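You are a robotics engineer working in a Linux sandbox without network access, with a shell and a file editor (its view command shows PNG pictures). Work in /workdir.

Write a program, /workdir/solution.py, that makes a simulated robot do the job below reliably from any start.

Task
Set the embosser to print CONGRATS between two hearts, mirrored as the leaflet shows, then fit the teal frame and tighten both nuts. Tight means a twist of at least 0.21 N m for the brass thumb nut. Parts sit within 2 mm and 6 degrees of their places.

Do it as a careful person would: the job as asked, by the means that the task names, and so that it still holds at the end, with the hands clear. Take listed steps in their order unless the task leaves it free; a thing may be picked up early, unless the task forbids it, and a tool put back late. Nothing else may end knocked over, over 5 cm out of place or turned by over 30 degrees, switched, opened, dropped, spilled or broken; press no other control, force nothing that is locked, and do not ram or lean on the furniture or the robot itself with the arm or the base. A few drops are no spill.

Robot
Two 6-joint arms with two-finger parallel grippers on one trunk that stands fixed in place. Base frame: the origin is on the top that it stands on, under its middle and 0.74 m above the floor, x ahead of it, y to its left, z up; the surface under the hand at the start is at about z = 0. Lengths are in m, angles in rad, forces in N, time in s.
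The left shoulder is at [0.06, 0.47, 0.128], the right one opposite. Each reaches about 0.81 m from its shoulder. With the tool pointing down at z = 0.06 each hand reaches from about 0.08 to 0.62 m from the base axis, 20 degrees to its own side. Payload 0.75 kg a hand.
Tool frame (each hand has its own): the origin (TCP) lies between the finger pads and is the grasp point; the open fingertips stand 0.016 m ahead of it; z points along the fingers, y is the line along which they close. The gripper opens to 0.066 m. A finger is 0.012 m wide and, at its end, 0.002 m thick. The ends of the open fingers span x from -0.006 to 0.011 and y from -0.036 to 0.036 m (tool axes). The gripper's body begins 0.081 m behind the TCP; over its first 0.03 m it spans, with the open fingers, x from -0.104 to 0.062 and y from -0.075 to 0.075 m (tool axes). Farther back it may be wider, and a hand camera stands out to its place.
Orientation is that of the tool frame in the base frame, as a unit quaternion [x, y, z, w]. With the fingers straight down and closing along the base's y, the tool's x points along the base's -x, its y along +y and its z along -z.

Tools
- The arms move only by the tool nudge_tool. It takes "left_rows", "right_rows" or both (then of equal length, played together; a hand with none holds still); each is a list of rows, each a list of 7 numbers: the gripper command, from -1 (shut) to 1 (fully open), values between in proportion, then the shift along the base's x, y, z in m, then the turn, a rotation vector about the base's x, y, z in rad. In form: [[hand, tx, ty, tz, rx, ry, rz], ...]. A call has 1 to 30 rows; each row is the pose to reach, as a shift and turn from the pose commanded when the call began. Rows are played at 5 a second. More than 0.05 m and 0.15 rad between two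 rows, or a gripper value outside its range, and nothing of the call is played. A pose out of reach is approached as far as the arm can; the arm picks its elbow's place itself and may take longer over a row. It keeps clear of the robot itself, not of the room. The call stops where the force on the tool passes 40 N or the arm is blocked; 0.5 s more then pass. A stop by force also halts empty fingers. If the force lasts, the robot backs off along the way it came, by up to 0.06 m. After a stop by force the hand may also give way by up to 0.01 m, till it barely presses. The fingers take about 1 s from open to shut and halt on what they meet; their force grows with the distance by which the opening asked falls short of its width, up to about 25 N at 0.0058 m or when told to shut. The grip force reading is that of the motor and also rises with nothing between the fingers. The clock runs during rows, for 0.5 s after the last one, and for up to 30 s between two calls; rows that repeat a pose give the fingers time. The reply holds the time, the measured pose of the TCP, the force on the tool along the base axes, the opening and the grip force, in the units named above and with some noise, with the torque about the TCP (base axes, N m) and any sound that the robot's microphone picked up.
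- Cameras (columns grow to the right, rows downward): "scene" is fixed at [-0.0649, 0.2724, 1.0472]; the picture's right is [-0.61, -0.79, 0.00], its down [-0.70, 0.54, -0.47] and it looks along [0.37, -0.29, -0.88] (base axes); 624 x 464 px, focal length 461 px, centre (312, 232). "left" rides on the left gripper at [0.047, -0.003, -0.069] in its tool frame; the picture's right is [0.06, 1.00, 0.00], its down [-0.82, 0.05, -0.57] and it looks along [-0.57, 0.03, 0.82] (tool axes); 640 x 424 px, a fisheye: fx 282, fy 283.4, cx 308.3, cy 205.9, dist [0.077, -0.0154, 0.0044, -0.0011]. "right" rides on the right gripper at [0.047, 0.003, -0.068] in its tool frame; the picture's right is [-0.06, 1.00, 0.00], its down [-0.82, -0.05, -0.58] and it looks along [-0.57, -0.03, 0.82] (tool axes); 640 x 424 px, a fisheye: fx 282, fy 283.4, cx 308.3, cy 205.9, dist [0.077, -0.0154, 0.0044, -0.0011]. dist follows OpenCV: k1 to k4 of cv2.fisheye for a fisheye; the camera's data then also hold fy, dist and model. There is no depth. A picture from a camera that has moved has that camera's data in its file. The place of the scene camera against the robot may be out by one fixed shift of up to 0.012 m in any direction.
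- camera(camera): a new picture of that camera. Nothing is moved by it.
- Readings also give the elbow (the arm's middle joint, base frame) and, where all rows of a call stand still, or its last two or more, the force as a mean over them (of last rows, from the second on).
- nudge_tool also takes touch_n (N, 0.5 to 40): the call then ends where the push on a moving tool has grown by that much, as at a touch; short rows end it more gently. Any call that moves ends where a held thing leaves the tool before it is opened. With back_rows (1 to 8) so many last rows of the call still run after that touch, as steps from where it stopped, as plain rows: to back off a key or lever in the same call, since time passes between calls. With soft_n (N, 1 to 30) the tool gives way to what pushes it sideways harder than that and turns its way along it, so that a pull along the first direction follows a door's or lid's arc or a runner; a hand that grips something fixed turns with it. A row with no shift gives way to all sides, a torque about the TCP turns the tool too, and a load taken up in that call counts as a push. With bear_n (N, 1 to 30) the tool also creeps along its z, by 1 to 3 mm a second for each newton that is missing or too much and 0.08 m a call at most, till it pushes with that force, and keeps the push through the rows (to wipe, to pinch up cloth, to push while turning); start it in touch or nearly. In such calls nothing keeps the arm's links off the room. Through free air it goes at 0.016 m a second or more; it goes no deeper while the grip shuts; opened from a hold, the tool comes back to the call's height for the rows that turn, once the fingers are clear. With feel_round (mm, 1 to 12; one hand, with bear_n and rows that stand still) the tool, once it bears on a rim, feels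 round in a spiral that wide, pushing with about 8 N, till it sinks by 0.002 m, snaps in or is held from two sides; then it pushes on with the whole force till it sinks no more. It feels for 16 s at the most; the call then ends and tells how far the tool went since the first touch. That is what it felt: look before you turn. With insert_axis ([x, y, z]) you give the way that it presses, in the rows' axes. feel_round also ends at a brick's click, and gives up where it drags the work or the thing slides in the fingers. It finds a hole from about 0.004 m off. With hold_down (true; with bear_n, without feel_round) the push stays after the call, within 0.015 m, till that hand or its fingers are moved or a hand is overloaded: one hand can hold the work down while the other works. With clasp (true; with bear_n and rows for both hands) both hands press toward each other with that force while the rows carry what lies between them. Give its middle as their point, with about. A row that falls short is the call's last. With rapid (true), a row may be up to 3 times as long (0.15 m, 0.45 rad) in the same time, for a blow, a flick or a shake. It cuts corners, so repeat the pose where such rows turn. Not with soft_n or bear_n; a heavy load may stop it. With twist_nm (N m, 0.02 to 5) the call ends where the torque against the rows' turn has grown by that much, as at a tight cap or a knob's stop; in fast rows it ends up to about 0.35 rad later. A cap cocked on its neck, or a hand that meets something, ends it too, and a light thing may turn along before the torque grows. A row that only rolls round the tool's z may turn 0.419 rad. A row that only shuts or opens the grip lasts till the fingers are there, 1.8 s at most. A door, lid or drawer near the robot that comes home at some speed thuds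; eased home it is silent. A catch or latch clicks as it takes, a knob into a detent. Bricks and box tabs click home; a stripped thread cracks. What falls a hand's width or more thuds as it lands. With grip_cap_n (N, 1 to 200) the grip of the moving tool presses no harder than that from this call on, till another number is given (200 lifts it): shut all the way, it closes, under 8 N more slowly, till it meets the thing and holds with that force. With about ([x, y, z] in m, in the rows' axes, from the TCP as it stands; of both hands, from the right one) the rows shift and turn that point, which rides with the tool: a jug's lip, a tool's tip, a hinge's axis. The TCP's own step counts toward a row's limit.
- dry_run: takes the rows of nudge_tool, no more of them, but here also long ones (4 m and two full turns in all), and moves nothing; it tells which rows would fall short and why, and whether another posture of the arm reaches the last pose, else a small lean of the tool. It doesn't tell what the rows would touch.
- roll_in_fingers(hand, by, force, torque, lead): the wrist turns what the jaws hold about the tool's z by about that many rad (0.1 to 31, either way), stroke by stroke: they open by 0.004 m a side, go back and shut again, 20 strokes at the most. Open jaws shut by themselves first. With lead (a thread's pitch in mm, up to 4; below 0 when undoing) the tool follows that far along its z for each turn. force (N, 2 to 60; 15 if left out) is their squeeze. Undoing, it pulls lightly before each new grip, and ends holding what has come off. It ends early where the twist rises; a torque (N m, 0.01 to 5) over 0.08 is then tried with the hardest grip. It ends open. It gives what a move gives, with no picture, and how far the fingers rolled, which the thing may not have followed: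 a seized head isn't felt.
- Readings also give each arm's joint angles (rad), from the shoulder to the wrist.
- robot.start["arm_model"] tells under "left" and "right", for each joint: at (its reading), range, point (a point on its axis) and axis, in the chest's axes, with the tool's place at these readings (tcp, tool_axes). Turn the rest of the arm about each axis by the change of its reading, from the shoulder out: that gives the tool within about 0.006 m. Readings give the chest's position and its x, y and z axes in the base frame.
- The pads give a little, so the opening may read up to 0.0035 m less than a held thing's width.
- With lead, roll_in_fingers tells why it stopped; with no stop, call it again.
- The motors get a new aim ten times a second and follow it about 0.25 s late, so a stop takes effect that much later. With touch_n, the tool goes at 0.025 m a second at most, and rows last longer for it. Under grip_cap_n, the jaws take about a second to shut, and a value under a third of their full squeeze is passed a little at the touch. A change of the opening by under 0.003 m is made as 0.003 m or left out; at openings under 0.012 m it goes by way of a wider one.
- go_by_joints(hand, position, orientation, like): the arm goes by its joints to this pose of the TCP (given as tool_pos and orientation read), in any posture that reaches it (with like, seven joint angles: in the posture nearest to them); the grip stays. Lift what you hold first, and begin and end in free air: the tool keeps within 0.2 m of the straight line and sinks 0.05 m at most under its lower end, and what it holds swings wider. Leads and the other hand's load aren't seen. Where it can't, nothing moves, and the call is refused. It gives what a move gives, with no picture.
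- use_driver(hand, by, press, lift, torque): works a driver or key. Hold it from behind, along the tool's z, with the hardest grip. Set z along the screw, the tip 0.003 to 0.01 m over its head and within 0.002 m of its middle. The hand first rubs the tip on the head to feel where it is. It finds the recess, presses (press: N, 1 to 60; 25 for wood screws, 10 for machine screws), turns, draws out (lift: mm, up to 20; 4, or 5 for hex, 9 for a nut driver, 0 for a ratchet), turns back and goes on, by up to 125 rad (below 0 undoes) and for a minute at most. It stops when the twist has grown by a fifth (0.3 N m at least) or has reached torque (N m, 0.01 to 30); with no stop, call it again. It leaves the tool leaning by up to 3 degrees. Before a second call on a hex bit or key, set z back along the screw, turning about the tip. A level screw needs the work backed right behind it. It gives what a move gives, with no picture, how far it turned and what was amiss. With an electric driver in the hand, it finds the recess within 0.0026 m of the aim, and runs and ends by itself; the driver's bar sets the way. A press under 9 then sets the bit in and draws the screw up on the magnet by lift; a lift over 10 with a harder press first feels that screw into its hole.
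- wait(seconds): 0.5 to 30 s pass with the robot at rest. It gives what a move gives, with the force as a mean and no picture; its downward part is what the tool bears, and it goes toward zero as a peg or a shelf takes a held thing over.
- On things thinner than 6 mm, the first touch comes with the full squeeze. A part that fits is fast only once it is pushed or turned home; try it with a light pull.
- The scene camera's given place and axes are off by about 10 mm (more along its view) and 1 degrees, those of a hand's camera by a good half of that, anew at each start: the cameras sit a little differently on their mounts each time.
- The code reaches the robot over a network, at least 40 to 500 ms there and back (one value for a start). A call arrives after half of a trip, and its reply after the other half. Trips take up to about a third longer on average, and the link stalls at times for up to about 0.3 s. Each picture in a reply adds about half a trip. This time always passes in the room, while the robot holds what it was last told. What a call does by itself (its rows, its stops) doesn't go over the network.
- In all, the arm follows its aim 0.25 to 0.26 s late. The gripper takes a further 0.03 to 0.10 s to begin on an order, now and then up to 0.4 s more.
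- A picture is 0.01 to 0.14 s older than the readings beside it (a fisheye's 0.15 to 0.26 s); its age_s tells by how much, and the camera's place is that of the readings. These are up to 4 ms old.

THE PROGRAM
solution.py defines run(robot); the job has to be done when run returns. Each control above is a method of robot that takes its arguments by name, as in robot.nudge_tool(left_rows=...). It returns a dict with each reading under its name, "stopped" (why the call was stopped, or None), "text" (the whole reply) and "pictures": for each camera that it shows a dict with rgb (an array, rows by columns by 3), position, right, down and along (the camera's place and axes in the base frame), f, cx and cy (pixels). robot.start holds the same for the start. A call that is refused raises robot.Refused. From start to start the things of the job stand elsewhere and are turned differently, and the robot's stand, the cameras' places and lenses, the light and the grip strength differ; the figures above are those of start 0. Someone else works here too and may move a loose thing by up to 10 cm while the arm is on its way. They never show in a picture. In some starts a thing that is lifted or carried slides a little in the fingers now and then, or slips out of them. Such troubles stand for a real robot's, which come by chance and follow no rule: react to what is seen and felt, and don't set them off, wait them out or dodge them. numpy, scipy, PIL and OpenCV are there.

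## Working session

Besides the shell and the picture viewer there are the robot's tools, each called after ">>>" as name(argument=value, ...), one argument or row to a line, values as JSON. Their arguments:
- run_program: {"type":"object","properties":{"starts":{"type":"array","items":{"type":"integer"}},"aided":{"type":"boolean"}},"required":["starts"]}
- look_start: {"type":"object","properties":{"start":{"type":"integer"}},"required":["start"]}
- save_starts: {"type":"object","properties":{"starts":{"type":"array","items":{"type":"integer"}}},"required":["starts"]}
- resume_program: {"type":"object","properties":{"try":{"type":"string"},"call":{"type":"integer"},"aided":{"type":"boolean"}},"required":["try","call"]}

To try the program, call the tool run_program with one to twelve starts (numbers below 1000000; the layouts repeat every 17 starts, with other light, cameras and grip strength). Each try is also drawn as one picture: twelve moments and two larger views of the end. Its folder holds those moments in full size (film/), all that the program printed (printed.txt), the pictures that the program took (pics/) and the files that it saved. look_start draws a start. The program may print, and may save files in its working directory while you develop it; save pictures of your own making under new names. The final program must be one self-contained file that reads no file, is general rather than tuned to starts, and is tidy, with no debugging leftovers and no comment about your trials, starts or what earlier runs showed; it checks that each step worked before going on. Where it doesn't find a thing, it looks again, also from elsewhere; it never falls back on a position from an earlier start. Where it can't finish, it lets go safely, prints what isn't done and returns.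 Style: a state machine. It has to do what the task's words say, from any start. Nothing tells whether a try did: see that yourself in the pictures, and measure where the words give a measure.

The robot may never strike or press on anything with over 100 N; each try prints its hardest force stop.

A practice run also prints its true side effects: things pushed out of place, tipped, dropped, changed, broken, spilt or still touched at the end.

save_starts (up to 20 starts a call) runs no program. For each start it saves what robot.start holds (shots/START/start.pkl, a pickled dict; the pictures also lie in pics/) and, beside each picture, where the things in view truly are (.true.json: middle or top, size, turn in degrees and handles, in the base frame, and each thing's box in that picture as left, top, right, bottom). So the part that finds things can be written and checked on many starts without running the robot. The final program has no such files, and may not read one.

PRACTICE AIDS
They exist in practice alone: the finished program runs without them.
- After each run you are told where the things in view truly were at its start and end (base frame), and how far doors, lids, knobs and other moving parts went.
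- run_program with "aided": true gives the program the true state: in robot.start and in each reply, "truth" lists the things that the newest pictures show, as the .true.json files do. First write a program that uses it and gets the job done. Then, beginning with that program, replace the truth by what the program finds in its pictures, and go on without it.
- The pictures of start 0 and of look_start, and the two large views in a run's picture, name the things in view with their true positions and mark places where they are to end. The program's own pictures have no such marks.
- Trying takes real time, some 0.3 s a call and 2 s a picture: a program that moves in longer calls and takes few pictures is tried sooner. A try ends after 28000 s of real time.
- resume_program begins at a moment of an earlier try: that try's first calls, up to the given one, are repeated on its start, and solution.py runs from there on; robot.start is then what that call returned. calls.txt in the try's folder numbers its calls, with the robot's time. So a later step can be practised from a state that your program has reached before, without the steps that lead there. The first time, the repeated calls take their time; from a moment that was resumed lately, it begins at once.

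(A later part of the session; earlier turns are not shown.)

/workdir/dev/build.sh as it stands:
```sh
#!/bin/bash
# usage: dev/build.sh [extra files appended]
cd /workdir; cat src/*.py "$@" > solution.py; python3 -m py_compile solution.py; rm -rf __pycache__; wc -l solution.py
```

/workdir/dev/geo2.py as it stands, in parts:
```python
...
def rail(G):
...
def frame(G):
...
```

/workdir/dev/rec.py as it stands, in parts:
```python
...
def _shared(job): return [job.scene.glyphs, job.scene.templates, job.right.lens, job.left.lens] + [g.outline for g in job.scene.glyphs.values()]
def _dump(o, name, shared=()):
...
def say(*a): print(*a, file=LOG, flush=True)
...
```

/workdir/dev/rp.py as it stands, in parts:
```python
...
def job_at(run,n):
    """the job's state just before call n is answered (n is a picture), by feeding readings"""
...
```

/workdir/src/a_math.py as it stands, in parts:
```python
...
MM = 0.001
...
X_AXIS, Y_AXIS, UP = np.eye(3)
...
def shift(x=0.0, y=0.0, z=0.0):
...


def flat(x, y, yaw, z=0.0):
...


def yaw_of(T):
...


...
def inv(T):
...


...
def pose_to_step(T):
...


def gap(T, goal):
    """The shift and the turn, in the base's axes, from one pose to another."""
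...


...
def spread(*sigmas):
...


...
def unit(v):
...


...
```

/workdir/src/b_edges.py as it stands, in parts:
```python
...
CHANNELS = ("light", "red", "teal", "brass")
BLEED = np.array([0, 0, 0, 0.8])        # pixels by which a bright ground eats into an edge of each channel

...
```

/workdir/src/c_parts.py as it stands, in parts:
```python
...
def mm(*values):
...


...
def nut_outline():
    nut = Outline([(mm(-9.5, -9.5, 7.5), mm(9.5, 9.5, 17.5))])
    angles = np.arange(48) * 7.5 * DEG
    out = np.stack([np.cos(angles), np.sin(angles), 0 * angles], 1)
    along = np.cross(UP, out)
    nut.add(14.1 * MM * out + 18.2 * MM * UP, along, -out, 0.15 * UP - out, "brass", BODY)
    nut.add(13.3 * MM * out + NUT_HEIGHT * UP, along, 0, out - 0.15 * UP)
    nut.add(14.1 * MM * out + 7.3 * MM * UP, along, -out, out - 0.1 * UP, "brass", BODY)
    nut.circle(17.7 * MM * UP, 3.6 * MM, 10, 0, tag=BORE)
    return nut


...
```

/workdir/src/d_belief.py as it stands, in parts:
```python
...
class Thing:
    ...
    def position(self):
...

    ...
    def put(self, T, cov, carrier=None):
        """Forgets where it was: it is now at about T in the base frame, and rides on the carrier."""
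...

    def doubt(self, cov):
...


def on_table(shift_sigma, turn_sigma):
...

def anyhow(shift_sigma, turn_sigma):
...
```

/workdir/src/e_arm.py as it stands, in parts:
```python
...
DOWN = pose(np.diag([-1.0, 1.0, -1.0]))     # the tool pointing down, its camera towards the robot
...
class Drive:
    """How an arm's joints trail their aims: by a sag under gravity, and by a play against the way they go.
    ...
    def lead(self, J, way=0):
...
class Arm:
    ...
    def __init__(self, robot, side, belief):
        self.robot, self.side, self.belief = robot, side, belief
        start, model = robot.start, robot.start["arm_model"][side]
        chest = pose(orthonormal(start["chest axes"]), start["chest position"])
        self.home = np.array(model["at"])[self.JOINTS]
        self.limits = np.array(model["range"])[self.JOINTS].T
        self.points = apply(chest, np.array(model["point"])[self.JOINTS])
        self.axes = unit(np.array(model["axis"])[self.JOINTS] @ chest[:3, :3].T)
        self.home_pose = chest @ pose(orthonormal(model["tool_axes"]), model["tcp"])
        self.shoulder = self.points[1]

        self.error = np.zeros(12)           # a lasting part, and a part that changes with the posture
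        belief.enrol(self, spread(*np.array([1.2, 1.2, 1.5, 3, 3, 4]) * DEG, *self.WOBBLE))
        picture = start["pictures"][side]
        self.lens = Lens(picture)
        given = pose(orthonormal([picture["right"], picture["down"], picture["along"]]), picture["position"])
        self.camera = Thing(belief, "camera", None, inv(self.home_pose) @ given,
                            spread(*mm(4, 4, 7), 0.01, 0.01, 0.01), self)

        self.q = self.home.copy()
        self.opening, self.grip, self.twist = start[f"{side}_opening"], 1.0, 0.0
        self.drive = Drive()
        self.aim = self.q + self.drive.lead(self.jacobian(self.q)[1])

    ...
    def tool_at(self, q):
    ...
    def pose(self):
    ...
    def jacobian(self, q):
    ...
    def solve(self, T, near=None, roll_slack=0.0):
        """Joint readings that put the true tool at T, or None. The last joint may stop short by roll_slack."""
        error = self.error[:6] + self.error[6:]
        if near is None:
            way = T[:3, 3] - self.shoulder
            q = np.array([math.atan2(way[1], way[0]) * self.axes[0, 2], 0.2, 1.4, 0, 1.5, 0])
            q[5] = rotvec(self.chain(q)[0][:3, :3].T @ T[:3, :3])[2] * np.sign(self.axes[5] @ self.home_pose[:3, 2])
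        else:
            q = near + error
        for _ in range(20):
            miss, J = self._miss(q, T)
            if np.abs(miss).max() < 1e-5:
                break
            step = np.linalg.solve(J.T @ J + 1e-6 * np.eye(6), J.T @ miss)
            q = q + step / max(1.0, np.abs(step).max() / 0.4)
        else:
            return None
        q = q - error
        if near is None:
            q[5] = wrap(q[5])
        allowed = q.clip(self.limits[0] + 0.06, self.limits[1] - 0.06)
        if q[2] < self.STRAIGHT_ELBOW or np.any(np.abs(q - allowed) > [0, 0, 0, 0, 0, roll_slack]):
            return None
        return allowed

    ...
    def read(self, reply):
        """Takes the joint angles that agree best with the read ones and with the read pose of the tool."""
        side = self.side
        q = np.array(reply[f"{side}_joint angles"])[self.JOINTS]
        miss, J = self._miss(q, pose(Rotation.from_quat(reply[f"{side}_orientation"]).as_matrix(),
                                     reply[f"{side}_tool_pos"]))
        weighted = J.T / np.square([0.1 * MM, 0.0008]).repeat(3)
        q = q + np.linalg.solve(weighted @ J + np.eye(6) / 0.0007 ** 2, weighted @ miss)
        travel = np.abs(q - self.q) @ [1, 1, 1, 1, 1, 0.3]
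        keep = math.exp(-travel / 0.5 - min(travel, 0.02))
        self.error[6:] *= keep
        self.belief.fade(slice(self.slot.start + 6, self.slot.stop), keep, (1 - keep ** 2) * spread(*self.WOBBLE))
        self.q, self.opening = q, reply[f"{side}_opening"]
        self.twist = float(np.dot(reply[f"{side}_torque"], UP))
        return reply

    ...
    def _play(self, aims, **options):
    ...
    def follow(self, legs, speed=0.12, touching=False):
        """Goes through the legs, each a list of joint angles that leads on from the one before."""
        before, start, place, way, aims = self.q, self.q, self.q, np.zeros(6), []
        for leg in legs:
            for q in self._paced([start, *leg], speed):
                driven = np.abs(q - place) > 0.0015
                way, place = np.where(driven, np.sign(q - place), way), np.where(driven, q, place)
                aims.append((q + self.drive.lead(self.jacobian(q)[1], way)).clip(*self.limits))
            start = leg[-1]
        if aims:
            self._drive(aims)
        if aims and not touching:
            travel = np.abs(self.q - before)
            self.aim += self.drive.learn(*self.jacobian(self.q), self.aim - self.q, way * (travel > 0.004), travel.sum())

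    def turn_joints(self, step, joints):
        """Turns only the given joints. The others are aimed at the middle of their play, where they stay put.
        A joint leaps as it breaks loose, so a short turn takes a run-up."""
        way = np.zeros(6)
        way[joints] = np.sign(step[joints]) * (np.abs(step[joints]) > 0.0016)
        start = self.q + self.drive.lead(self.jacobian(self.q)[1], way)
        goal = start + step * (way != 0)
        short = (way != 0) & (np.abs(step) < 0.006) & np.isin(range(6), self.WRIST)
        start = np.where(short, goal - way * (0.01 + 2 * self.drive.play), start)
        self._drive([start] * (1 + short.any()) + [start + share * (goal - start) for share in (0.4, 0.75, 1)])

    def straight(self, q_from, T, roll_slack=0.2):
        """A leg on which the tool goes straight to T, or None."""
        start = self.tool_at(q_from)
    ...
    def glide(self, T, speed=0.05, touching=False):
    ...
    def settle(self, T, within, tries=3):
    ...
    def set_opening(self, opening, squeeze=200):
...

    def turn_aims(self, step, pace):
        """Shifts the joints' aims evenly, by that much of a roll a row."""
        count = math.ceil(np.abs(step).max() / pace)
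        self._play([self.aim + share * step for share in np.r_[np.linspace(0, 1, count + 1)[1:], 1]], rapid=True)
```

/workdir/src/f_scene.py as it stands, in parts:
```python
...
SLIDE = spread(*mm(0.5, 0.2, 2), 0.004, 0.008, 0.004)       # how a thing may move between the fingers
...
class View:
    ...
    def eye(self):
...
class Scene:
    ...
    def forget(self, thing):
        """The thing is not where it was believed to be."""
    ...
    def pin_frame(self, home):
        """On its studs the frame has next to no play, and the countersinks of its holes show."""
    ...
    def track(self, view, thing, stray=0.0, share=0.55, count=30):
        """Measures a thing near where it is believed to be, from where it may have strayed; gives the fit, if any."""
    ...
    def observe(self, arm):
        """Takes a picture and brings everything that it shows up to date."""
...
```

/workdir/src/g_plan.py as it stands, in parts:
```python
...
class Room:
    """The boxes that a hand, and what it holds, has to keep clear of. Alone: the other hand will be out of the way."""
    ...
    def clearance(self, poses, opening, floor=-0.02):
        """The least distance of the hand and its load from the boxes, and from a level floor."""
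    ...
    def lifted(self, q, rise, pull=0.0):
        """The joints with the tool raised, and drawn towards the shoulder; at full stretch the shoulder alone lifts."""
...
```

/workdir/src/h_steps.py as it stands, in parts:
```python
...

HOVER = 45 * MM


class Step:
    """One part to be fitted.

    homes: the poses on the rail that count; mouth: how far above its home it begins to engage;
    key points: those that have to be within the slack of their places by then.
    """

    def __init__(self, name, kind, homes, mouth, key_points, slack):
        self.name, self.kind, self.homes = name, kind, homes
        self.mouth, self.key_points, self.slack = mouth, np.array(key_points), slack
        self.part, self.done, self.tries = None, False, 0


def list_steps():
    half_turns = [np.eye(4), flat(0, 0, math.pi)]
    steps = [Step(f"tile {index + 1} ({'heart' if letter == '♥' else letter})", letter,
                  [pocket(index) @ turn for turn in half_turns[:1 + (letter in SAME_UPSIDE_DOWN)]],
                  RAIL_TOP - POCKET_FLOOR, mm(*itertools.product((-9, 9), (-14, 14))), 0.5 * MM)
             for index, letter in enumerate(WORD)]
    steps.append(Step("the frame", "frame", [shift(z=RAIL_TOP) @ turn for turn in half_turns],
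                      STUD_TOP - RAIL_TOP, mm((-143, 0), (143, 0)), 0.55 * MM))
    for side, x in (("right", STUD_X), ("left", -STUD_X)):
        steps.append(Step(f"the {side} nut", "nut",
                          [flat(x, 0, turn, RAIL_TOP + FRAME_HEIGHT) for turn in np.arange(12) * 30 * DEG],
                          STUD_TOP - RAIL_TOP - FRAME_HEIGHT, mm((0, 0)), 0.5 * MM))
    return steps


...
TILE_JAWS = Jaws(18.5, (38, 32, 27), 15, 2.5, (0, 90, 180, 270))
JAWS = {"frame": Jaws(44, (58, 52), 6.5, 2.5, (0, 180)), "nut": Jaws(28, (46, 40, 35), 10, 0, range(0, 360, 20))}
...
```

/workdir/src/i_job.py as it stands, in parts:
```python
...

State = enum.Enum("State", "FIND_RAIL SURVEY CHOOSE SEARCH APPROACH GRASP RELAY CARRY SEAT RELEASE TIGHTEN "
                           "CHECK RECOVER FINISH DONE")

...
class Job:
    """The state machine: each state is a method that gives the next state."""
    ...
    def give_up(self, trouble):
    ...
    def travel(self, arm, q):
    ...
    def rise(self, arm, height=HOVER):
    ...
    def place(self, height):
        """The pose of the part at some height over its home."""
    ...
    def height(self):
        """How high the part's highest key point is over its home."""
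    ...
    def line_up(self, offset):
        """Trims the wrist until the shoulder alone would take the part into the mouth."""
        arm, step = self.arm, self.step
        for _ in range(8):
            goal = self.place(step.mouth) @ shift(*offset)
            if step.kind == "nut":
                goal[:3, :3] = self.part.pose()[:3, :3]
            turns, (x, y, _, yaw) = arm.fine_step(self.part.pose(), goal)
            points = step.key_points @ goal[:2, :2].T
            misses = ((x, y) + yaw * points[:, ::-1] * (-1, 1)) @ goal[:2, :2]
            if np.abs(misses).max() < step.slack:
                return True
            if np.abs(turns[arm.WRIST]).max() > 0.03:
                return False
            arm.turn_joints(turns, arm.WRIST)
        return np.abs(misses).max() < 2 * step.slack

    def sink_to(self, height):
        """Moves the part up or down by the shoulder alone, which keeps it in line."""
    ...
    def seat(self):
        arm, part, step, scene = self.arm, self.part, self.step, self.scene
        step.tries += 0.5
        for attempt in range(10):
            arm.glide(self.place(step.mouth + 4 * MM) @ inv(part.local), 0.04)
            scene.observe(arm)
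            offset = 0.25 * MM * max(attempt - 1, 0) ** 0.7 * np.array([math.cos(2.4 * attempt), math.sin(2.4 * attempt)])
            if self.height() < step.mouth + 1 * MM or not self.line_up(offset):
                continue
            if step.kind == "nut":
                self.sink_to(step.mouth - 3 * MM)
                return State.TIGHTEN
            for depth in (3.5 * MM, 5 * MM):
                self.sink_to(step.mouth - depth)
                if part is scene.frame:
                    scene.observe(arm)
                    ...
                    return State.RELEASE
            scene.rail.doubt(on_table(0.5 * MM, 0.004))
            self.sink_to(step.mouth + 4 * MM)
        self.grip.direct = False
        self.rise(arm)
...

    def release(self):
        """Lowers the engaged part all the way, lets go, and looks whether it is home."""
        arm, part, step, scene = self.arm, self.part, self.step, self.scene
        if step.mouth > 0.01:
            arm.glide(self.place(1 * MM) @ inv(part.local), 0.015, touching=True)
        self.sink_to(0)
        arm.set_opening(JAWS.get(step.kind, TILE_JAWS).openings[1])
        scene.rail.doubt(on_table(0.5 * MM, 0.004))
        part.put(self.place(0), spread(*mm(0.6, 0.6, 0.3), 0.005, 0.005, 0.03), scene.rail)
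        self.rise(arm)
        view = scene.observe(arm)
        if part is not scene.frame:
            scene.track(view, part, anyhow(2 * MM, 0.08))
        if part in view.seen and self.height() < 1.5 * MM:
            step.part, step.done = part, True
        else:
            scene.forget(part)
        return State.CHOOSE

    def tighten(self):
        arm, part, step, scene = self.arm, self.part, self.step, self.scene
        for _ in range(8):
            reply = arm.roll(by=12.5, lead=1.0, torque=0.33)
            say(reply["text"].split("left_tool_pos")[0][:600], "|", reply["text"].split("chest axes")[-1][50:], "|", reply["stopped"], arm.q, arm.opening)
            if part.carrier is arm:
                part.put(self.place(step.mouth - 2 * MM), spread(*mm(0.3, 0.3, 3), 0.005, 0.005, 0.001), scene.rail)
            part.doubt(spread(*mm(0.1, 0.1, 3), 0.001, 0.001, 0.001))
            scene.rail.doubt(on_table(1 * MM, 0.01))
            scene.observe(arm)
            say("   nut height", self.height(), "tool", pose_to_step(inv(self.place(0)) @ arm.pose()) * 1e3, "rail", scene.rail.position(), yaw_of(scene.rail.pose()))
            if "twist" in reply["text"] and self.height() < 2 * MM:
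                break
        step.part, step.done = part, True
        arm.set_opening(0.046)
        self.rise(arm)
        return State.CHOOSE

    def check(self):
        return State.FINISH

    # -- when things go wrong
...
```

View /workdir/dev/a.png

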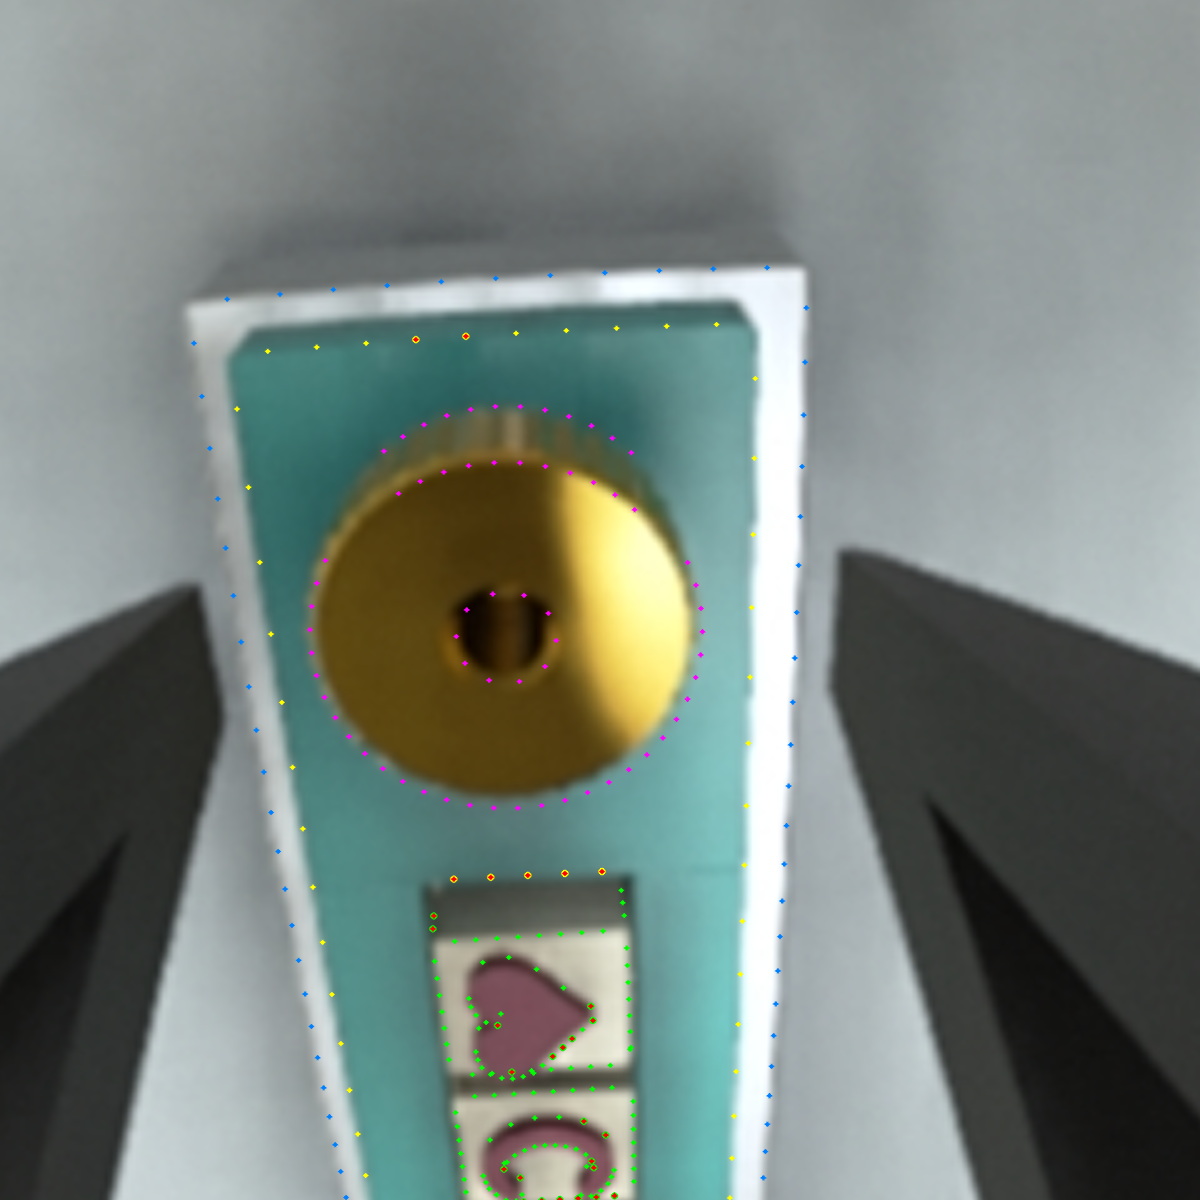

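```bash
cd /workdir; sed -i 's/nut.add(14.1 \* MM \* out + 18.2 \* MM \* UP/nut.add(13.85 * MM * out + 17.7 * MM * UP/; s/nut.add(14.1 \* MM \* out + 7.3/nut.add(13.9 * MM * out + 7.1/' src/c_parts.py; sed -i 's/BLEED = np.array(\[0, 0, 0, 0.8\])/BLEED = np.array([0, 0, 0, 0.6])/' src/b_edges.py; sed -i 's/^job,R,arm=job_at(.012_start0.,377); sc=job.scene/&; job.part.outline=O/' dev/n7.py; cat >> dev/n7.py <<'EOF'
for run,n in (('013_start0',379),('012_start0',374)):
    job,R,arm=job_at(run,n); sc=job.scene; job.part.outline=O; job.part.doubt(4*SLIDE)
    if run[2]=='2': sc.pin_frame(job.steps[10].homes[1]); sc.rail.doubt(on_table(2*MM,.005))
    v=sc.observe(arm); print(pose_to_step(inv(job.place(0))@job.part.pose())*1e3,v.attempts[job.part].count)
EOF
python3 dev/n7.py
```

```text
010_start0 57 left 155 70 72 z 3.0
010_start0 119 right 161 69 71 z 1.5
010_start0 341 left 138 40 48 z 1.0
010_start0 358 right 144 66 66 z 1.5
010_start0 385 right 134 44 56 z -0.6
010_start0 387 right 134 46 57 z -0.5
010_start0 394 right 143 60 63 z 0.0
010_start2 102 left 143 54 54 z 1.5
010_start2 226 left 140 30 35 z 0.8
010_start2 229 left 139 37 39 z 0.2
010_start2 316 right 140 52 57 z 1.9
010_start2 393 left 141 64 69 z 2.3
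010_start2 410 right 141 53 58 z 1.1
010_start5 68 left 213 47 51 z 0.8
010_start5 74 left 216 58 58 z 3.3
010_start5 77 left 136 65 73 z 0.7
010_start5 119 left 181 57 58 z 2.5
010_start5 122 left 138 67 73 z 1.9
[ 0.1 -0.3  5.9 -0.4 -0.1 -0. ] [   -0.5     0.1    20.     -0.1    -0.1 -3140.3]
[ 0.1 -0.2  5.7 -0.1  0.   0. ] 55
[ -2.   -0.2  11.8 -11.9   3.5   1.8] 48
[ -0.6  -0.5  10.4 -14.2   6.2   1.4] 48
```

```bash
cd /workdir; python3 - <<'EOF'
p='src/e_arm.py'; s=open(p).read()
s=s.replace('''        self.drive = Drive()
''','''        self.drive, self.trim = Drive(), np.zeros(6)
''')
s=s.replace('''        self.shoulder = self.points[1]
''','''        self.shoulder = self.points[1]
        self.roll_way = np.eye(6)[5] * np.sign(self.axes[5] @ self.home_pose[:3, 2])
''')
s=s.replace('''[2] * np.sign(self.axes[5] @ self.home_pose[:3, 2])
        else''','''[2] * self.roll_way[5]
        else''')
s=s.replace('''        before, start, place, way, aims = self.q, self.q, self.q, np.zeros(6), []
''','''        before, start, place, way, aims = self.q, self.q, self.q, np.zeros(6), []
        self.trim = np.zeros(6)
''')
s=s.replace('''        start = self.q + self.drive.lead(self.jacobian(self.q)[1], way)
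        goal = start + step * (way != 0)
''','''        step, before = step * (way != 0), self.q
        start = self.q + self.drive.lead(self.jacobian(self.q)[1], way) + self.trim
        goal = start + step
''')
s=s.replace('''for share in (0.4, 0.75, 1)])
''','''for share in (0.4, 0.75, 1)])
        if joints is self.WRIST:
            self.trim[joints] += np.clip((step - self.q + before) / 2, -0.003, 0.003)[joints]
''')
a=s.index('    def turn_aims')
s=s[:a]+'''    def roll(self, turn, pace, sink=0.0, **options):
        """Rolls the last joint, clockwise from behind, by so much a row; the shoulder lets the tool sink meanwhile."""
        step = turn * self.roll_way - sink / self.jacobian(self.q)[1][2, 1] * np.eye(6)[1]
        shares = np.linspace(0, 1, min(math.ceil(abs(turn) / pace), 28) + 1)[1:]
        self._play([self.aim + share * step for share in (*shares, 1, 1)], rapid=pace > 0.14, **options)
'''
s=s.replace('''        self.twist = float(np.dot(reply[f"{side}_torque"], UP))''','''        self.twist = reply[f"{side}_torque"][2]''')
open(p,'w').write(s)

p='src/h_steps.py'; s=open(p).read()
s=s.replace('''    key points: those that have to be within the slack of their places by then.
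    """

    def __init__(self, name, kind, homes, mouth, key_points, slack):
        self.name, self.kind, self.homes = name, kind, homes
        self.mouth, self.key_points, self.slack = mouth, np.array(key_points), slack
''','''    key points: those that have to be within the slack of their places by then;
    catch: how far into the mouth it is surely engaged; rest: the height to which it then slides by itself.
    """

    def __init__(self, name, kind, homes, mouth, key_points, slack, catch=2.2 * MM, rest=0.0):
        self.name, self.kind, self.homes = name, kind, homes
        self.mouth, self.key_points, self.slack = mouth, np.array(key_points), slack
        self.catch, self.rest = catch, rest
''')
s=s.replace("mm((0, 0)), 0.5 * MM))","mm((0, 0)), 0.5 * MM, 3 * MM, 6 * MM))")
s+='''

def on_nut(nut, heading=0.0):
    """The pose of the tool that turns a nut: on its axis, with the fingertips just under its knurl."""
    return flat(*nut[:2, 3], heading, nut[2, 3] + 21 * MM) @ DOWN


def plan_strokes(scene, arm, nut):
    """The joints at which the strokes on a nut begin, and how far each may turn; None if the arm cannot.
    The camera should begin by looking along the rail."""
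    room, q = Room(scene, arm, [nut]), arm.solve(on_nut(nut.pose()), roll_slack=1)
    if q is None:
        return None
    rolls = np.arange(-2.9, 2.95, 0.1)
    starts = [np.r_[q[:5], roll * arm.roll_way[5]] for roll in rolls]
    tools = [arm.tool_at(joints) for joints in starts]
    clear = [room.clearance([T, shift(z=0.02) @ T], TURNING_OPENING) > 4 * MM for T in tools]
    outward = unit(nut.position() - scene.rail.position())
    for count in (30, 20, 12, 6):
        options = [first for first in range(len(rolls) - count) if all(clear[first:first + count + 1])]
        if options:
            return starts[max(options, key=lambda first: tools[first][:3, 0] @ outward)], count * 0.1
    return None
'''
s=s.replace('''HOVER = 45 * MM
''','''HOVER = 45 * MM
TURNING_OPENING = 38 * MM
THREAD_PITCH = 1 * MM
''')
open(p,'w').write(s)

p='src/i_job.py'; s=open(p).read()
s=s.replace('RELEASE TIGHTEN "','RELEASE "').replace('"CHECK RECOVER','"RUN_DOWN TIGHTEN CHECK RECOVER')
s=s.replace('''        for _ in range(8):
            goal = self.place(step.mouth)''','''        for slack in np.linspace(1, 1.5, 12) * step.slack:
            goal = self.place(step.mouth)''').replace("if np.abs(misses).max() < step.slack:","if np.abs(misses).max() < slack:").replace('''        return np.abs(misses).max() < 2 * step.slack
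''','''        return False
''')
a=s.index('            if step.kind == "nut":\n                self.sink_to(step.mouth - 3'); b=s.index('            scene.rail.doubt(on_table(0.5 * MM, 0.004))\n            self.sink_to(step.mouth + 4')
s=s[:a]+'''            for beyond in (1.3 * MM, 2.8 * MM):
                self.sink_to(step.mouth - step.catch - beyond)
                if step.kind in ("frame", "nut"):
                    scene.observe(arm)
                if self.height() < step.mouth - step.catch:
                    return State.RELEASE
'''+s[b:]
a=s.index('    def release(self)'); b=s.index('    def check(self)')
s=s[:a]+'''    def release(self):
        """Lowers the engaged part all the way, lets go, and looks whether it is home."""
        arm, part, step, scene = self.arm, self.part, self.step, self.scene
        if self.height() > step.rest + 8 * MM:
            arm.glide(self.place(step.rest + 1 * MM) @ inv(part.local), 0.015, touching=True)
        self.sink_to(step.rest)
        arm.set_opening(JAWS.get(step.kind, TILE_JAWS).openings[1])
        scene.rail.doubt(on_table(0.5 * MM, 0.004))
        part.put(self.place(step.rest), spread(*mm(0.6, 0.6, 0.3), 0.005, 0.005, 0.03), scene.rail)
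        self.rise(arm)
        view = scene.observe(arm)
        if part is not scene.frame:
            scene.track(view, part, anyhow(2 * MM, 0.08))
        if part in view.seen and step.kind == "nut":
            step.part = part
            return State.RUN_DOWN
        if part in view.seen and self.height() < 1.5 * MM:
            step.part, step.done = part, True
            if part is scene.frame:
                scene.pin_frame(self.home)
        else:
            scene.forget(part)
        return State.CHOOSE

    # -- tightening

    def see_nut(self):
        """Measures the nut on its stud, and the rail, which a stroke may have nudged."""
        self.scene.rail.doubt(on_table(0.5 * MM, 0.003))
        self.part.doubt(spread(0, 0, 0.7 * MM, 0, 0, 0))
        return self.part in self.scene.observe(self.arm).seen

    def centre_on_nut(self):
        arm = self.arm
        for _ in range(3):
            goal = on_nut(self.part.pose(), yaw_of(arm.pose() @ DOWN))
            miss = np.abs(gap(arm.pose(), goal))
            if np.all(miss[:5] < [1.2 * MM, 1.2 * MM, 2.5 * MM, 0.035, 0.035]):
                break
            arm.glide(goal)

    def run_down(self):
        """Spins the nut down its stud, stroke by stroke, until it meets the frame."""
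        arm, part, step = self.arm, self.part, self.step
        step.tries += 1
        plan = plan_strokes(self.scene, arm, part)
        if plan is None:
            return self.give_up(f"there is no room to turn {step.name}")
        start, span = plan
        arm.set_opening(TURNING_OPENING)
        self.travel(arm, self.room().lifted(start, 0.025))
        self.see_nut()
        for _ in range(math.ceil(1.5 * step.rest / THREAD_PITCH * 2 * math.pi / span)):
            self.centre_on_nut()
            arm.set_opening(0, squeeze=10)
            try:
                arm.roll(span, 0.4 if self.height() > 2 * MM else 0.11, span / (2 * math.pi) * THREAD_PITCH, twist_nm=0.1)
            except Interrupted as stop:
                say(stop, arm.q[5], arm.twist, arm.robot.last["text"][:300])
                seated = True
            else:
                seated = False
            arm.set_opening(TURNING_OPENING)
            arm.roll((start - arm.q) @ arm.roll_way, 0.42)
            self.see_nut()
            if seated and self.height() < 1.5 * MM:
                return State.TIGHTEN
        return State.CHOOSE

    def tighten(self):
        return State.CHOOSE

'''+s[b:]
open(p,'w').write(s)
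EOF
cat > dev/x3.py <<'EOF'
RESUME=("/workdir/runs/010_start0", 365)
def tr(job):
    t=[x for x in job.robot.now if 'nut' in x['name'] and x['centre'][2]>.02]+[x for x in job.robot.now if 'rail' in x['name']]
    return [(x['centre'],x['yaw'],x['tilt']) for x in t]
def experiment(job):
    arm,part,scene=job.arm,job.part,job.scene
    new=list_steps()
    for a,b in zip(job.steps,new): a.catch,a.rest=b.catch,b.rest
    for a in scene.arms: a.roll_way=np.eye(6)[5]*np.sign(a.axes[5]@a.home_pose[:3,2]); a.trim=np.zeros(6)
    scene.nut_outline=nut_outline()
    for p in scene.parts:
        if p.kind=='nut': p.outline=scene.nut_outline
    scene.pin_frame(job.steps[10].homes[int(abs(yaw_of(scene.frame.local))>1)]); scene.rail.doubt(on_table(2*MM,.005)); part.doubt(SLIDE); scene.observe(arm)
    sn=Job.see_nut
    def see(s):
        r=sn(s); say('   nut',r,'h %.2f'%(s.height()*1e3),pose_to_step(inv(s.place(0))@arm.pose()@inv(DOWN))[:5]*1e3,tr(s)); return r
    Job.see_nut=see
    while job.state is not State.TIGHTEN: job.state=getattr(job,job.state.name.lower())()
    _dump(job,f"ck/{job.robot.n:04d}.pkl",_shared(job)); print('ck',job.robot.n)
    job.centre_on_nut()
    free=[]
    for k in range(4):
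        arm.roll(.06,.03); free.append(arm.twist)
    print('free',free)
    arm.set_opening(0); print(arm.opening,job.robot.last['right_gripper_force'],arm.twist); q0=arm.q[5]
    for k in range(18):
        arm.roll(.05,.025); t=arm.twist; f=job.robot.last['right_wrist_force']; txt=job.robot.last['text']
        job.robot.camera(camera='right')
        print(k,'%.3f'%(arm.q[5]-q0),t,f,tr(job),[l for l in txt.split('\n') if 'sound' in l or 'crack' in l or 'heard' in l])
    arm.set_opening(.04); job.rise(arm); scene.observe(arm); print('h %.2f'%(job.height()*1e3),tr(job))
EOF
dev/build.sh dev/rec.py dev/x3.py
```

```text
1954 solution.py
```

>>> resume_program(
  try="010_start0",
  call=365,
  aided=true,
)

```text
start 0: the program ran to its end; ended at 1101 s after 138 calls; force stops 0; side effects: none; picture: runs/014_start0/film.png
truly, at the start (base frame, m): embosser rail middle [0.312, -0.127, 0.021], turned -89.0 degrees; heart tile middle [0.224, -0.059, 0.013], turned 88.0 degrees; letter c tile middle [0.252, 0.169, 0.013], turned -141.0 degrees; letter o tile middle [0.213, -0.189, 0.013], turned -85.0 degrees; letter n tile middle [0.226, 0.067, 0.013], turned 113.0 degrees; letter g tile middle [0.25, 0.225, 0.013], turned -159.0 degrees; letter r tile middle [0.17, -0.336, 0.013], turned -38.0 degrees; letter a tile middle [0.094, -0.205, 0.013], turned -20.0 degrees; letter t tile middle [0.166, -0.389, 0.013], turned -26.0 degrees; letter s tile middle [0.145, -0.136, 0.013], turned -135.0 degrees; heart tile middle [0.103, 0.011, 0.013], turned -133.0 degrees; clamp frame middle [0.4, -0.142, 0.005], turned -88.0 degrees; brass thumb nut middle [0.292, 0.106, 0.009], turned -1.0 degrees; brass thumb nut middle [0.277, -0.343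, 0.009], turned -9.0 degrees; paper crimper leaflet middle [0.539, 0.475, 0.133], turned -90.0 degrees; hand wheel middle [0.403, 0.475, 0.014], turned 90.0 degrees
truly, at the end (base frame, m): embosser rail middle [0.312, -0.127, 0.021], turned -89.0 degrees; heart tile middle [0.314, -0.222, 0.027], turned -89.0 degrees; letter c tile middle [0.313, -0.201, 0.027], turned -89.0 degrees; letter o tile middle [0.313, -0.18, 0.027], turned -89.0 degrees; letter n tile middle [0.312, -0.159, 0.027], turned 91.0 degrees; letter g tile middle [0.312, -0.138, 0.027], turned -89.0 degrees; letter r tile middle [0.312, -0.117, 0.027], turned -89.0 degrees; letter a tile middle [0.311, -0.096, 0.027], turned -89.0 degrees; letter t tile middle [0.311, -0.075, 0.027], turned -88.0 degrees; letter s tile middle [0.31, -0.054, 0.027], turned 91.0 degrees; heart tile middle [0.311, -0.033, 0.027], turned -89.0 degrees; clamp frame middle [0.312, -0.127, 0.025], turned 91.0 degrees; brass thumb nut middle [0.315, -0.27, 0.039], turned 0.0 degrees; brass thumb nut middle [0.277, -0.343, 0.009], turned -9.0 degrees; letter p tile middle [0.343, -0.35, 0.013], turned -97.0 degrees; letter e tile middle [0.188, -0.265, 0.013], turned -86.0 degrees
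ck 457
free [0.12, 0.13, 0.15, 0.13]
0.0266 25.3 0.16
0 0.045 0.27 [2.0, -0.7, 3.6] [([0.315, -0.27, 0.039], 10.0, 0), ([0.312, -0.128, 0.021], -89.0, 0)] []
1 0.094 0.3 [2.6, -0.9, 1.8] [([0.315, -0.27, 0.039], 7.0, 0), ([0.312, -0.128, 0.021], -89.0, 0)] []
2 0.146 0.3 [2.1, -1.0, 4.5] [([0.315, -0.27, 0.039], 6.0, 0), ([0.312, -0.128, 0.021], -89.0, 0)] []
3 0.185 0.38 [1.7, -0.2, 4.1] [([0.315, -0.27, 0.039], 6.0, 0), ([0.312, -0.128, 0.021], -89.0, 0)] []
4 0.244 0.24 [3.8, 1.7, 5.6] [([0.315, -0.27, 0.039], 5.0, 0), ([0.312, -0.128, 0.021], -89.0, 0)] []
5 0.288 0.35 [3.9, 0.7, 3.7] [([0.315, -0.27, 0.039], 5.0, 0), ([0.312, -0.128, 0.021], -89.0, 0)] []
6 0.348 0.18 [2.6, -0.7, 2.5] [([0.315, -0.27, 0.039], 5.0, 0), ([0.312, -0.128, 0.021], -89.0, 0)] []
7 0.398 0.19 [2.7, 0.2, 2.3] [([0.315, -0.27, 0.039], 5.0, 0), ([0.312, -0.128, 0.021], -89.0, 0)] []
8 0.447 0.17 [4.8, 1.4, 3.6] [([0.315, -0.27, 0.039], 5.0, 0), ([0.312, -0.128, 0.021], -89.0, 0)] []
9 0.503 0.16 [5.3, 2.3, 3.9] [([0.315, -0.27, 0.039], 5.0, 0), ([0.312, -0.128, 0.021], -89.0, 0)] []
10 0.548 0.22 [2.7, -0.9, 2.7] [([0.315, -0.27, 0.039], 4.0, 0), ([0.312, -0.128, 0.021], -89.0, 0)] []
11 0.601 0.36 [2.4, -0.9, 3.4] [([0.315, -0.27, 0.039], 4.0, 0), ([0.312, -0.128, 0.021], -89.0, 0)] []
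12 0.637 0.42 [1.8, -1.2, 3.2] [([0.315, -0.27, 0.039], 3.0, 0), ([0.312, -0.127, 0.021], -89.0, 0)] []
13 0.690 0.48 [0.4, -2.7, 1.5] [([0.315, -0.27, 0.039], 2.0, 0), ([0.312, -0.127, 0.021], -89.0, 0)] []
14 0.745 0.39 [2.5, -1.3, 3.8] [([0.315, -0.27, 0.039], 2.0, 0), ([0.312, -0.127, 0.021], -89.0, 0)] []
15 0.798 0.39 [1.2, -2.0, 3.8] [([0.315, -0.27, 0.039], 1.0, 0), ([0.312, -0.127, 0.021], -89.0, 0)] []
16 0.846 0.41 [-0.9, -4.3, 5.7] [([0.315, -0.27, 0.039], 1.0, 0), ([0.312, -0.127, 0.021], -89.0, 0)] []
17 0.895 0.38 [2.1, 0.0, 6.5] [([0.315, -0.27, 0.039], 0.0, 0), ([0.312, -0.127, 0.021], -89.0, 0)] []
h 0.38 [([0.315, -0.27, 0.039], 0.0, 0), ([0.312, -0.127, 0.021], -89.0, 0)]
errors [array([-0.2,  0. , -0.3, -2.2,  1.3, -2.8]), array([-1. ,  2.5, -4.4,  0.2,  4.3, -0.4])] clock 1100.6
```

```bash
cd /workdir; cat runs/014_start0/trace.txt | cut -c1-250 | grep -v "^left_\|^right_"
```

```text
   pic 366 right rail:102/137 frame:101/109 O:67/72 ♥:0/6! C:55/68 nut:51/58 parts P[E] held [  0.    0.2   0.7 -13.   12.7   0.1]
366 t=0 seat the right nut right
   pic 368 right rail:86/126 frame:93/102 O:62/72 ♥:32/59! C:51/65 nut:47/56 parts P[E] held [ 0.1  0.5  0.3 -7.  14.4  0.1]
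   turn 369 [ -1.5 -10.    0.9] got [ 0.2 -0.   0.9 -4.  -3.3  2.1] at [-0.9 -0.6 15.2 -5.2 -1.2 -0.8]
   turn 370 [ 2.2 -7.9 -1. ] got [ 0.4  0.  -0.3  5.4 -7.2  0.1] at [ 0.7  0.8 15.2  0.5 -8.  -3.4]
   turn 371 [-3.8 -0.3  2. ] got [-0.3 -0.1  0.1 -0.2 -3.7 -5.4] at [  1.5   0.8  15.2   0.9 -11.6   1.8]
   turn 372 [-3.1  3.2  1.6] got [ 0.3 -0.1  0.3 -3.5 -1.3  2.1] at [  1.7   0.2  15.2  -1.9 -13.1   1.8]
   turn 373 [ 0.   4.1 -0.1] got [-0.  -0.4 -0.  -3.6  6.8  0.2] at [ 0.4 -0.7 15.3 -5.8 -7.2  3.4]
   turn 374 [ 3.6 -2.7 -1.9] got [-0.1 -0.4  0.3  1.9  0.3  4.8] at [ 0.2 -0.4 15.4 -4.2 -6.8 -2.5]
   turn 375 [ 1.9 -3.4 -1. ] got [-0.7  0.4  0.5  3.5 -5.6 -4. ] at [  1.1   0.2  15.1  -0.6 -11.   -1.1]
   turn 376 [23.] got [ 0.4 21.6  0.2  0.8 -3.2 -0.1] at [-0.2  0.4  8.1 -2.4  7.6 -0.9]
   pic 377 right rail:89/125 frame:93/103 O:63/70 ♥:22/59! C:49/64 nut:50/56 parts P[E] held [ 0.2  0.7  0.1 -3.4 16.9  0.1]
377 t=858 release the right nut right
   turn 378 [7.9] got [-0.2  8.1 -0.3  1.2 -3.1  0.8] at [-0.1  0.6  6.  -5.6  9.4 -3.2]
   pic 381 right rail:125/147 frame:109/114 O:69/73 ♥:46/61 C:55/68 nut:51/59 parts P[E]
   done False [-0.1 -0.2  6.3  1.7 -1.7  0. ]
381 t=865 run_down the right nut right
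   pic 384 right rail:118/147 frame:111/121 O:61/71 ♥:53/61 C:52/64 nut:56/66 parts P[E]
   nut True h 6.15 [-0.8 -1.4 52.9 12.   6. ] [([0.314, -0.27, 0.045], 27.0, 0), ([0.312, -0.127, 0.021], -89.0, 0)]
   pic 390 right rail:83/134 frame:97/113 O:60/70 ♥:50/61 C:46/62 nut:62/68 parts P[E]
   nut True h 5.85 [-2.2  0.2 25.1  8.  13.2] [([0.314, -0.27, 0.045], -145.0, 0), ([0.311, -0.127, 0.021], -89.0, 0)]
   pic 396 right rail:99/136 frame:105/118 O:61/70 ♥:51/61 C:51/63 nut:62/69 parts P[E]
   nut True h 5.30 [ 1.  -0.6 29.8  1.8 -7.8] [([0.315, -0.27, 0.044], 46.0, 0), ([0.312, -0.127, 0.021], -89.0, 0)]
   pic 402 right rail:89/134 frame:98/118 O:63/70 ♥:52/61 C:46/63 nut:62/69 parts P[E]
   nut True h 4.81 [ 0.9  0.6 25.7 10.5  4.4] [([0.315, -0.27, 0.044], -125.0, 0), ([0.312, -0.127, 0.021], -89.0, 0)]
   pic 407 right rail:82/135 frame:99/120 O:62/71 ♥:50/61 C:54/64 nut:61/69 parts P[E]
   nut True h 4.44 [ 1.  -0.8 24.7  8.6 10.6] [([0.315, -0.27, 0.043], 63.0, 0), ([0.312, -0.127, 0.021], -89.0, 0)]
   pic 412 right rail:96/134 frame:102/119 O:64/71 ♥:50/61 C:55/64 nut:61/69 parts P[E]
   nut True h 3.98 [ 1.5 -0.2 24.6  8.3  8.4] [([0.315, -0.27, 0.043], -109.0, 0), ([0.312, -0.127, 0.021], -89.0, 0)]
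   pic 417 right rail:90/135 frame:98/118 O:63/70 ♥:52/61 C:53/63 nut:63/69 parts P[E]
   nut True h 3.57 [ 0.8 -0.4 24.5 10.2 12.7] [([0.316, -0.27, 0.042], 86.0, 0), ([0.312, -0.127, 0.021], -89.0, 0)]
   pic 422 right rail:88/132 frame:104/116 O:61/70 ♥:54/61 C:54/63 nut:62/69 parts P[E]
   nut True h 3.15 [ 0.5 -0.3 24.2 10.2 14.5] [([0.316, -0.27, 0.042], -86.0, 0), ([0.312, -0.127, 0.021], -89.0, 0)]
   pic 427 right rail:88/135 frame:102/120 O:65/70 ♥:48/61 C:56/63 nut:61/68 parts P[E]
   nut True h 2.62 [ 1.5  0.3 23.7 11.2 10.8] [([0.316, -0.27, 0.041], 104.0, 0), ([0.312, -0.127, 0.021], -89.0, 0)]
   pic 432 right rail:88/129 frame:101/119 O:59/70 ♥:49/61 C:56/64 nut:60/68 parts P[E]
   nut True h 2.20 [ 1.3 -0.2 23.4 10.6 12.8] [([0.316, -0.27, 0.041], -65.0, 0), ([0.313, -0.127, 0.021], -89.0, 0)]
   pic 437 right rail:83/127 frame:104/120 O:63/70 ♥:51/61 C:55/64 nut:63/69 parts P[E]
   nut True h 1.66 [ 1.  -0.6 22.8 10.6 14.3] [([0.316, -0.27, 0.04], 123.0, 0), ([0.313, -0.127, 0.021], -89.0, 0)]
   pic 442 right rail:90/127 frame:99/120 O:65/71 ♥:50/62 C:55/64 nut:61/69 parts P[E]
   nut True h 1.23 [ 1.5 -0.5 22.4  8.7 12.4] [([0.316, -0.27, 0.04], -47.0, 0), ([0.313, -0.127, 0.021], -89.0, 0)]
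   pic 447 right rail:86/127 frame:102/118 O:61/70 ♥:53/62 C:55/63 nut:60/68 parts P[E]
   nut True h 0.74 [ 0.8 -0.5 21.9  9.3 17. ] [([0.316, -0.27, 0.04], 145.0, 0), ([0.313, -0.127, 0.021], -89.0, 0)]
   pic 452 right rail:84/128 frame:99/119 O:61/70 ♥:51/62 C:55/64 nut:60/68 parts P[E]
   nut True h 0.35 [ 1.1  0.3 21.5 11.1 18.6] [([0.316, -0.27, 0.039], 19.0, 0), ([0.313, -0.127, 0.021], -89.0, 0)]
stopped in row 7 (right hand): the torque grew by the amount asked; the commanded pose is now the measured one -0.24309726775788515 -0.17 clock: 1044.9
   pic 457 right rail:85/126 frame:101/118 O:59/70 ♥:53/62 C:54/63 nut:60/68 parts P[E]
   nut True h 0.38 [-0.4  1.5 21.7 23.8 20.7] [([0.316, -0.27, 0.039], 13.0, 0), ([0.313, -0.127, 0.021], -89.0, 0)]
   pic 503 right rail:48/48 frame:6/8! nut:50/63 parts [P]E
```

```bash
cd /workdir; cat > dev/x4.py <<'EOF'
RESUME=("/workdir/runs/014_start0", 457)
def tr(job):
    t=[x for x in job.robot.now if 'nut' in x['name'] and x['centre'][2]>.02]+[x for x in job.robot.now if 'rail' in x['name']]
    return [(x['centre'],x['yaw']) for x in t]
def experiment(job):
    arm,part,scene=job.arm,job.part,job.scene; start=arm.q.copy()
    for tw,pace in ((.15,.04),(.2,.04),(.25,.04),(.25,.04),(.3,.04),(.3,.04),(.35,.04),(.35,.04),(.4,.04),(.4,.1),(.5,.1),(.6,.1),(.6,.1)):
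        job.centre_on_nut(); arm.set_opening(0); q0=arm.q[5]; g=job.robot.last['right_gripper_force']
        try: arm.roll(1.0,pace,twist_nm=tw); st='ran'
        except Interrupted as e: st=str(e)[:60]
        t=arm.twist; d=arm.q[5]-q0; snd=[l for l in job.robot.last['text'].split('\n') if 'sound' in l or 'crack' in l or 'heard' in l]
        arm.set_opening(TURNING_OPENING); arm.roll((start-arm.q)@arm.roll_way,.42); job.see_nut()
        print(tw,pace,g,st,'%.3f'%d,t,tr(job),snd)
    job.rise(arm)
EOF
dev/build.sh dev/rec.py dev/x4.py; grep -n "camera" runs/014_start0/calls.txt | tail -22 | head -4
```

```text
1938 solution.py
447:447 1021.1 s camera
452:452 1039.1 s camera
457:457 1048.2 s camera
466:466 1061.2 s camera
```

>>> resume_program(
  try="014_start0",
  call=457,
  aided=true,
)

```text
start 0: the program ran to its end; ended at 1238 s after 88 calls; force stops 0; side effects: none; picture: runs/015_start0/film.png
truly, at the start (base frame, m): embosser rail middle [0.312, -0.127, 0.021], turned -89.0 degrees; heart tile middle [0.224, -0.059, 0.013], turned 88.0 degrees; letter c tile middle [0.252, 0.169, 0.013], turned -141.0 degrees; letter o tile middle [0.213, -0.189, 0.013], turned -85.0 degrees; letter n tile middle [0.226, 0.067, 0.013], turned 113.0 degrees; letter g tile middle [0.25, 0.225, 0.013], turned -159.0 degrees; letter r tile middle [0.17, -0.336, 0.013], turned -38.0 degrees; letter a tile middle [0.094, -0.205, 0.013], turned -20.0 degrees; letter t tile middle [0.166, -0.389, 0.013], turned -26.0 degrees; letter s tile middle [0.145, -0.136, 0.013], turned -135.0 degrees; heart tile middle [0.103, 0.011, 0.013], turned -133.0 degrees; clamp frame middle [0.4, -0.142, 0.005], turned -88.0 degrees; brass thumb nut middle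 [0.292, 0.106, 0.009], turned -1.0 degrees; brass thumb nut middle [0.277, -0.343, 0.009], turned -9.0 degrees; paper crimper leaflet middle [0.539, 0.475, 0.133], turned -90.0 degrees; hand wheel middle [0.403, 0.475, 0.014], turned 90.0 degrees
truly, at the end (base frame, m): embosser rail middle [0.317, -0.103, 0.021], turned -87.0 degrees; heart tile middle [0.321, -0.198, 0.027], turned -87.0 degrees; letter c tile middle [0.32, -0.177, 0.027], turned -87.0 degrees; letter o tile middle [0.319, -0.155, 0.027], turned -87.0 degrees; letter n tile middle [0.318, -0.135, 0.027], turned 93.0 degrees; letter g tile middle [0.317, -0.114, 0.027], turned -87.0 degrees; letter r tile middle [0.316, -0.093, 0.027], turned -87.0 degrees; letter a tile middle [0.315, -0.072, 0.027], turned -87.0 degrees; letter t tile middle [0.314, -0.05, 0.027], turned -87.0 degrees; letter s tile middle [0.313, -0.03, 0.027], turned 93.0 degrees; heart tile middle [0.311, -0.009, 0.027], turned -87.0 degrees; clamp frame middle [0.316, -0.102, 0.025], turned 93.0 degrees; brass thumb nut middle [0.324, -0.246, 0.039], turned -5.0 degrees; brass thumb nut middle [0.277, -0.343, 0.009], turned -9.0 degrees; letter p tile middle [0.343, -0.35, 0.013], turned -97.0 degrees; letter e tile middle [0.188, -0.265, 0.013], turned -86.0 degrees
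0.15 0.04 25.3 stopped in row 7 (right hand): the torque grew by the amount 0.200 -0.23 [([0.316, -0.27, 0.039], 9.0), ([0.313, -0.127, 0.021], -89.0)] []
0.2 0.04 24.5 stopped in row 10 (right hand): the torque grew by the amoun 0.352 -0.1 [([0.316, -0.27, 0.039], 3.0), ([0.313, -0.127, 0.021], -89.0)] []
0.25 0.04 25.0 ran 1.014 0.27 [([0.316, -0.27, 0.039], 1.0), ([0.313, -0.127, 0.021], -89.0)] []
0.25 0.04 24.9 ran 1.005 0.24 [([0.315, -0.27, 0.039], -1.0), ([0.312, -0.127, 0.021], -89.0)] []
0.3 0.04 24.6 ran 0.997 0.26 [([0.316, -0.27, 0.039], -3.0), ([0.313, -0.127, 0.021], -89.0)] []
0.3 0.04 24.8 stopped in row 13 (right hand): the torque grew by the amoun 0.452 -0.03 [([0.317, -0.27, 0.039], -3.0), ([0.313, -0.127, 0.021], -88.0)] []
0.35 0.04 25.4 ran 0.998 0.36 [([0.317, -0.27, 0.039], -4.0), ([0.313, -0.127, 0.021], -88.0)] []
0.35 0.04 25.5 ran 0.997 0.24 [([0.319, -0.27, 0.039], -5.0), ([0.315, -0.127, 0.021], -88.0)] []
0.4 0.04 24.7 ran 1.010 0.16 [([0.32, -0.27, 0.039], -6.0), ([0.315, -0.127, 0.021], -88.0)] []
0.4 0.1 25.1 stopped in row 10 (right hand): the held thing left the tool 0.989 0.03 [([0.335, -0.263, 0.039], -3.0), ([0.323, -0.121, 0.021], -85.0)] []
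0.5 0.1 24.6 stopped in row 4 (right hand): the held thing left the tool; 0.340 0.03 [([0.324, -0.251, 0.039], -5.0), ([0.317, -0.109, 0.021], -87.0)] []
0.6 0.1 19.8 ran 0.998 0.19 [([0.323, -0.247, 0.039], -5.0), ([0.316, -0.105, 0.021], -87.0)] []
0.6 0.1 19.8 ran 0.994 0.18 [([0.324, -0.246, 0.039], -5.0), ([0.317, -0.103, 0.021], -87.0)] []
errors [array([-0.2,  0. , -0.3, -2.2,  1.3, -2.8]), array([-1. ,  2.5, -4.4,  0.2,  4.3, -0.4])] clock 1238.0
```

```bash
cd /workdir; cat > dev/x4.py <<'EOF'
RESUME=("/workdir/runs/014_start0", 457)
def tr(job):
    t=[x for x in job.robot.now if 'nut' in x['name'] and x['centre'][2]>.02]+[x for x in job.robot.now if 'rail' in x['name']]
    return t[0]['yaw']-t[1]['yaw']-89
def experiment(job):
    arm,part,scene=job.arm,job.part,job.scene; start=arm.q.copy()
    def stroke(turn,pace,dx,dz,**o):
        goal=on_nut(part.pose(),yaw_of(arm.pose()@DOWN))@shift(-dx*MM,0,dz*MM)
        if np.abs(gap(arm.pose(),goal)[:3]).max()>.8*MM: arm.settle(goal,.9*MM)
        at=(inv(arm.pose())@part.pose())[:3,3]*1e3
        arm.set_opening(0); q0=arm.q[5]
        try: arm.roll(turn,pace,**o); st=''
        except Interrupted as e: st=str(e)[30:50]
        t=arm.twist
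        arm.set_opening(TURNING_OPENING); arm.roll((start-arm.q)@arm.roll_way,.42); job.see_nut()
        return f"{tr(job):.0f}({t}{st} {at[0]:.1f} {at[2]:.1f})"
    for dx,dz,pace in ((0,0,.05),(0,3.5,.05),(3,3.5,.05),(-2.5,3.5,.05),(0,-4,.05),(0,3.5,.2),(0,3.5,.02)):
        print(dx,dz,pace,[stroke(.55,pace,dx,dz) for k in range(4)],'undo',[stroke(-.5,.1,0,0)],job.scene.rail.position()*1e3)
    job.rise(arm)
EOF
dev/build.sh dev/rec.py dev/x4.py
```

```text
1943 solution.py
```

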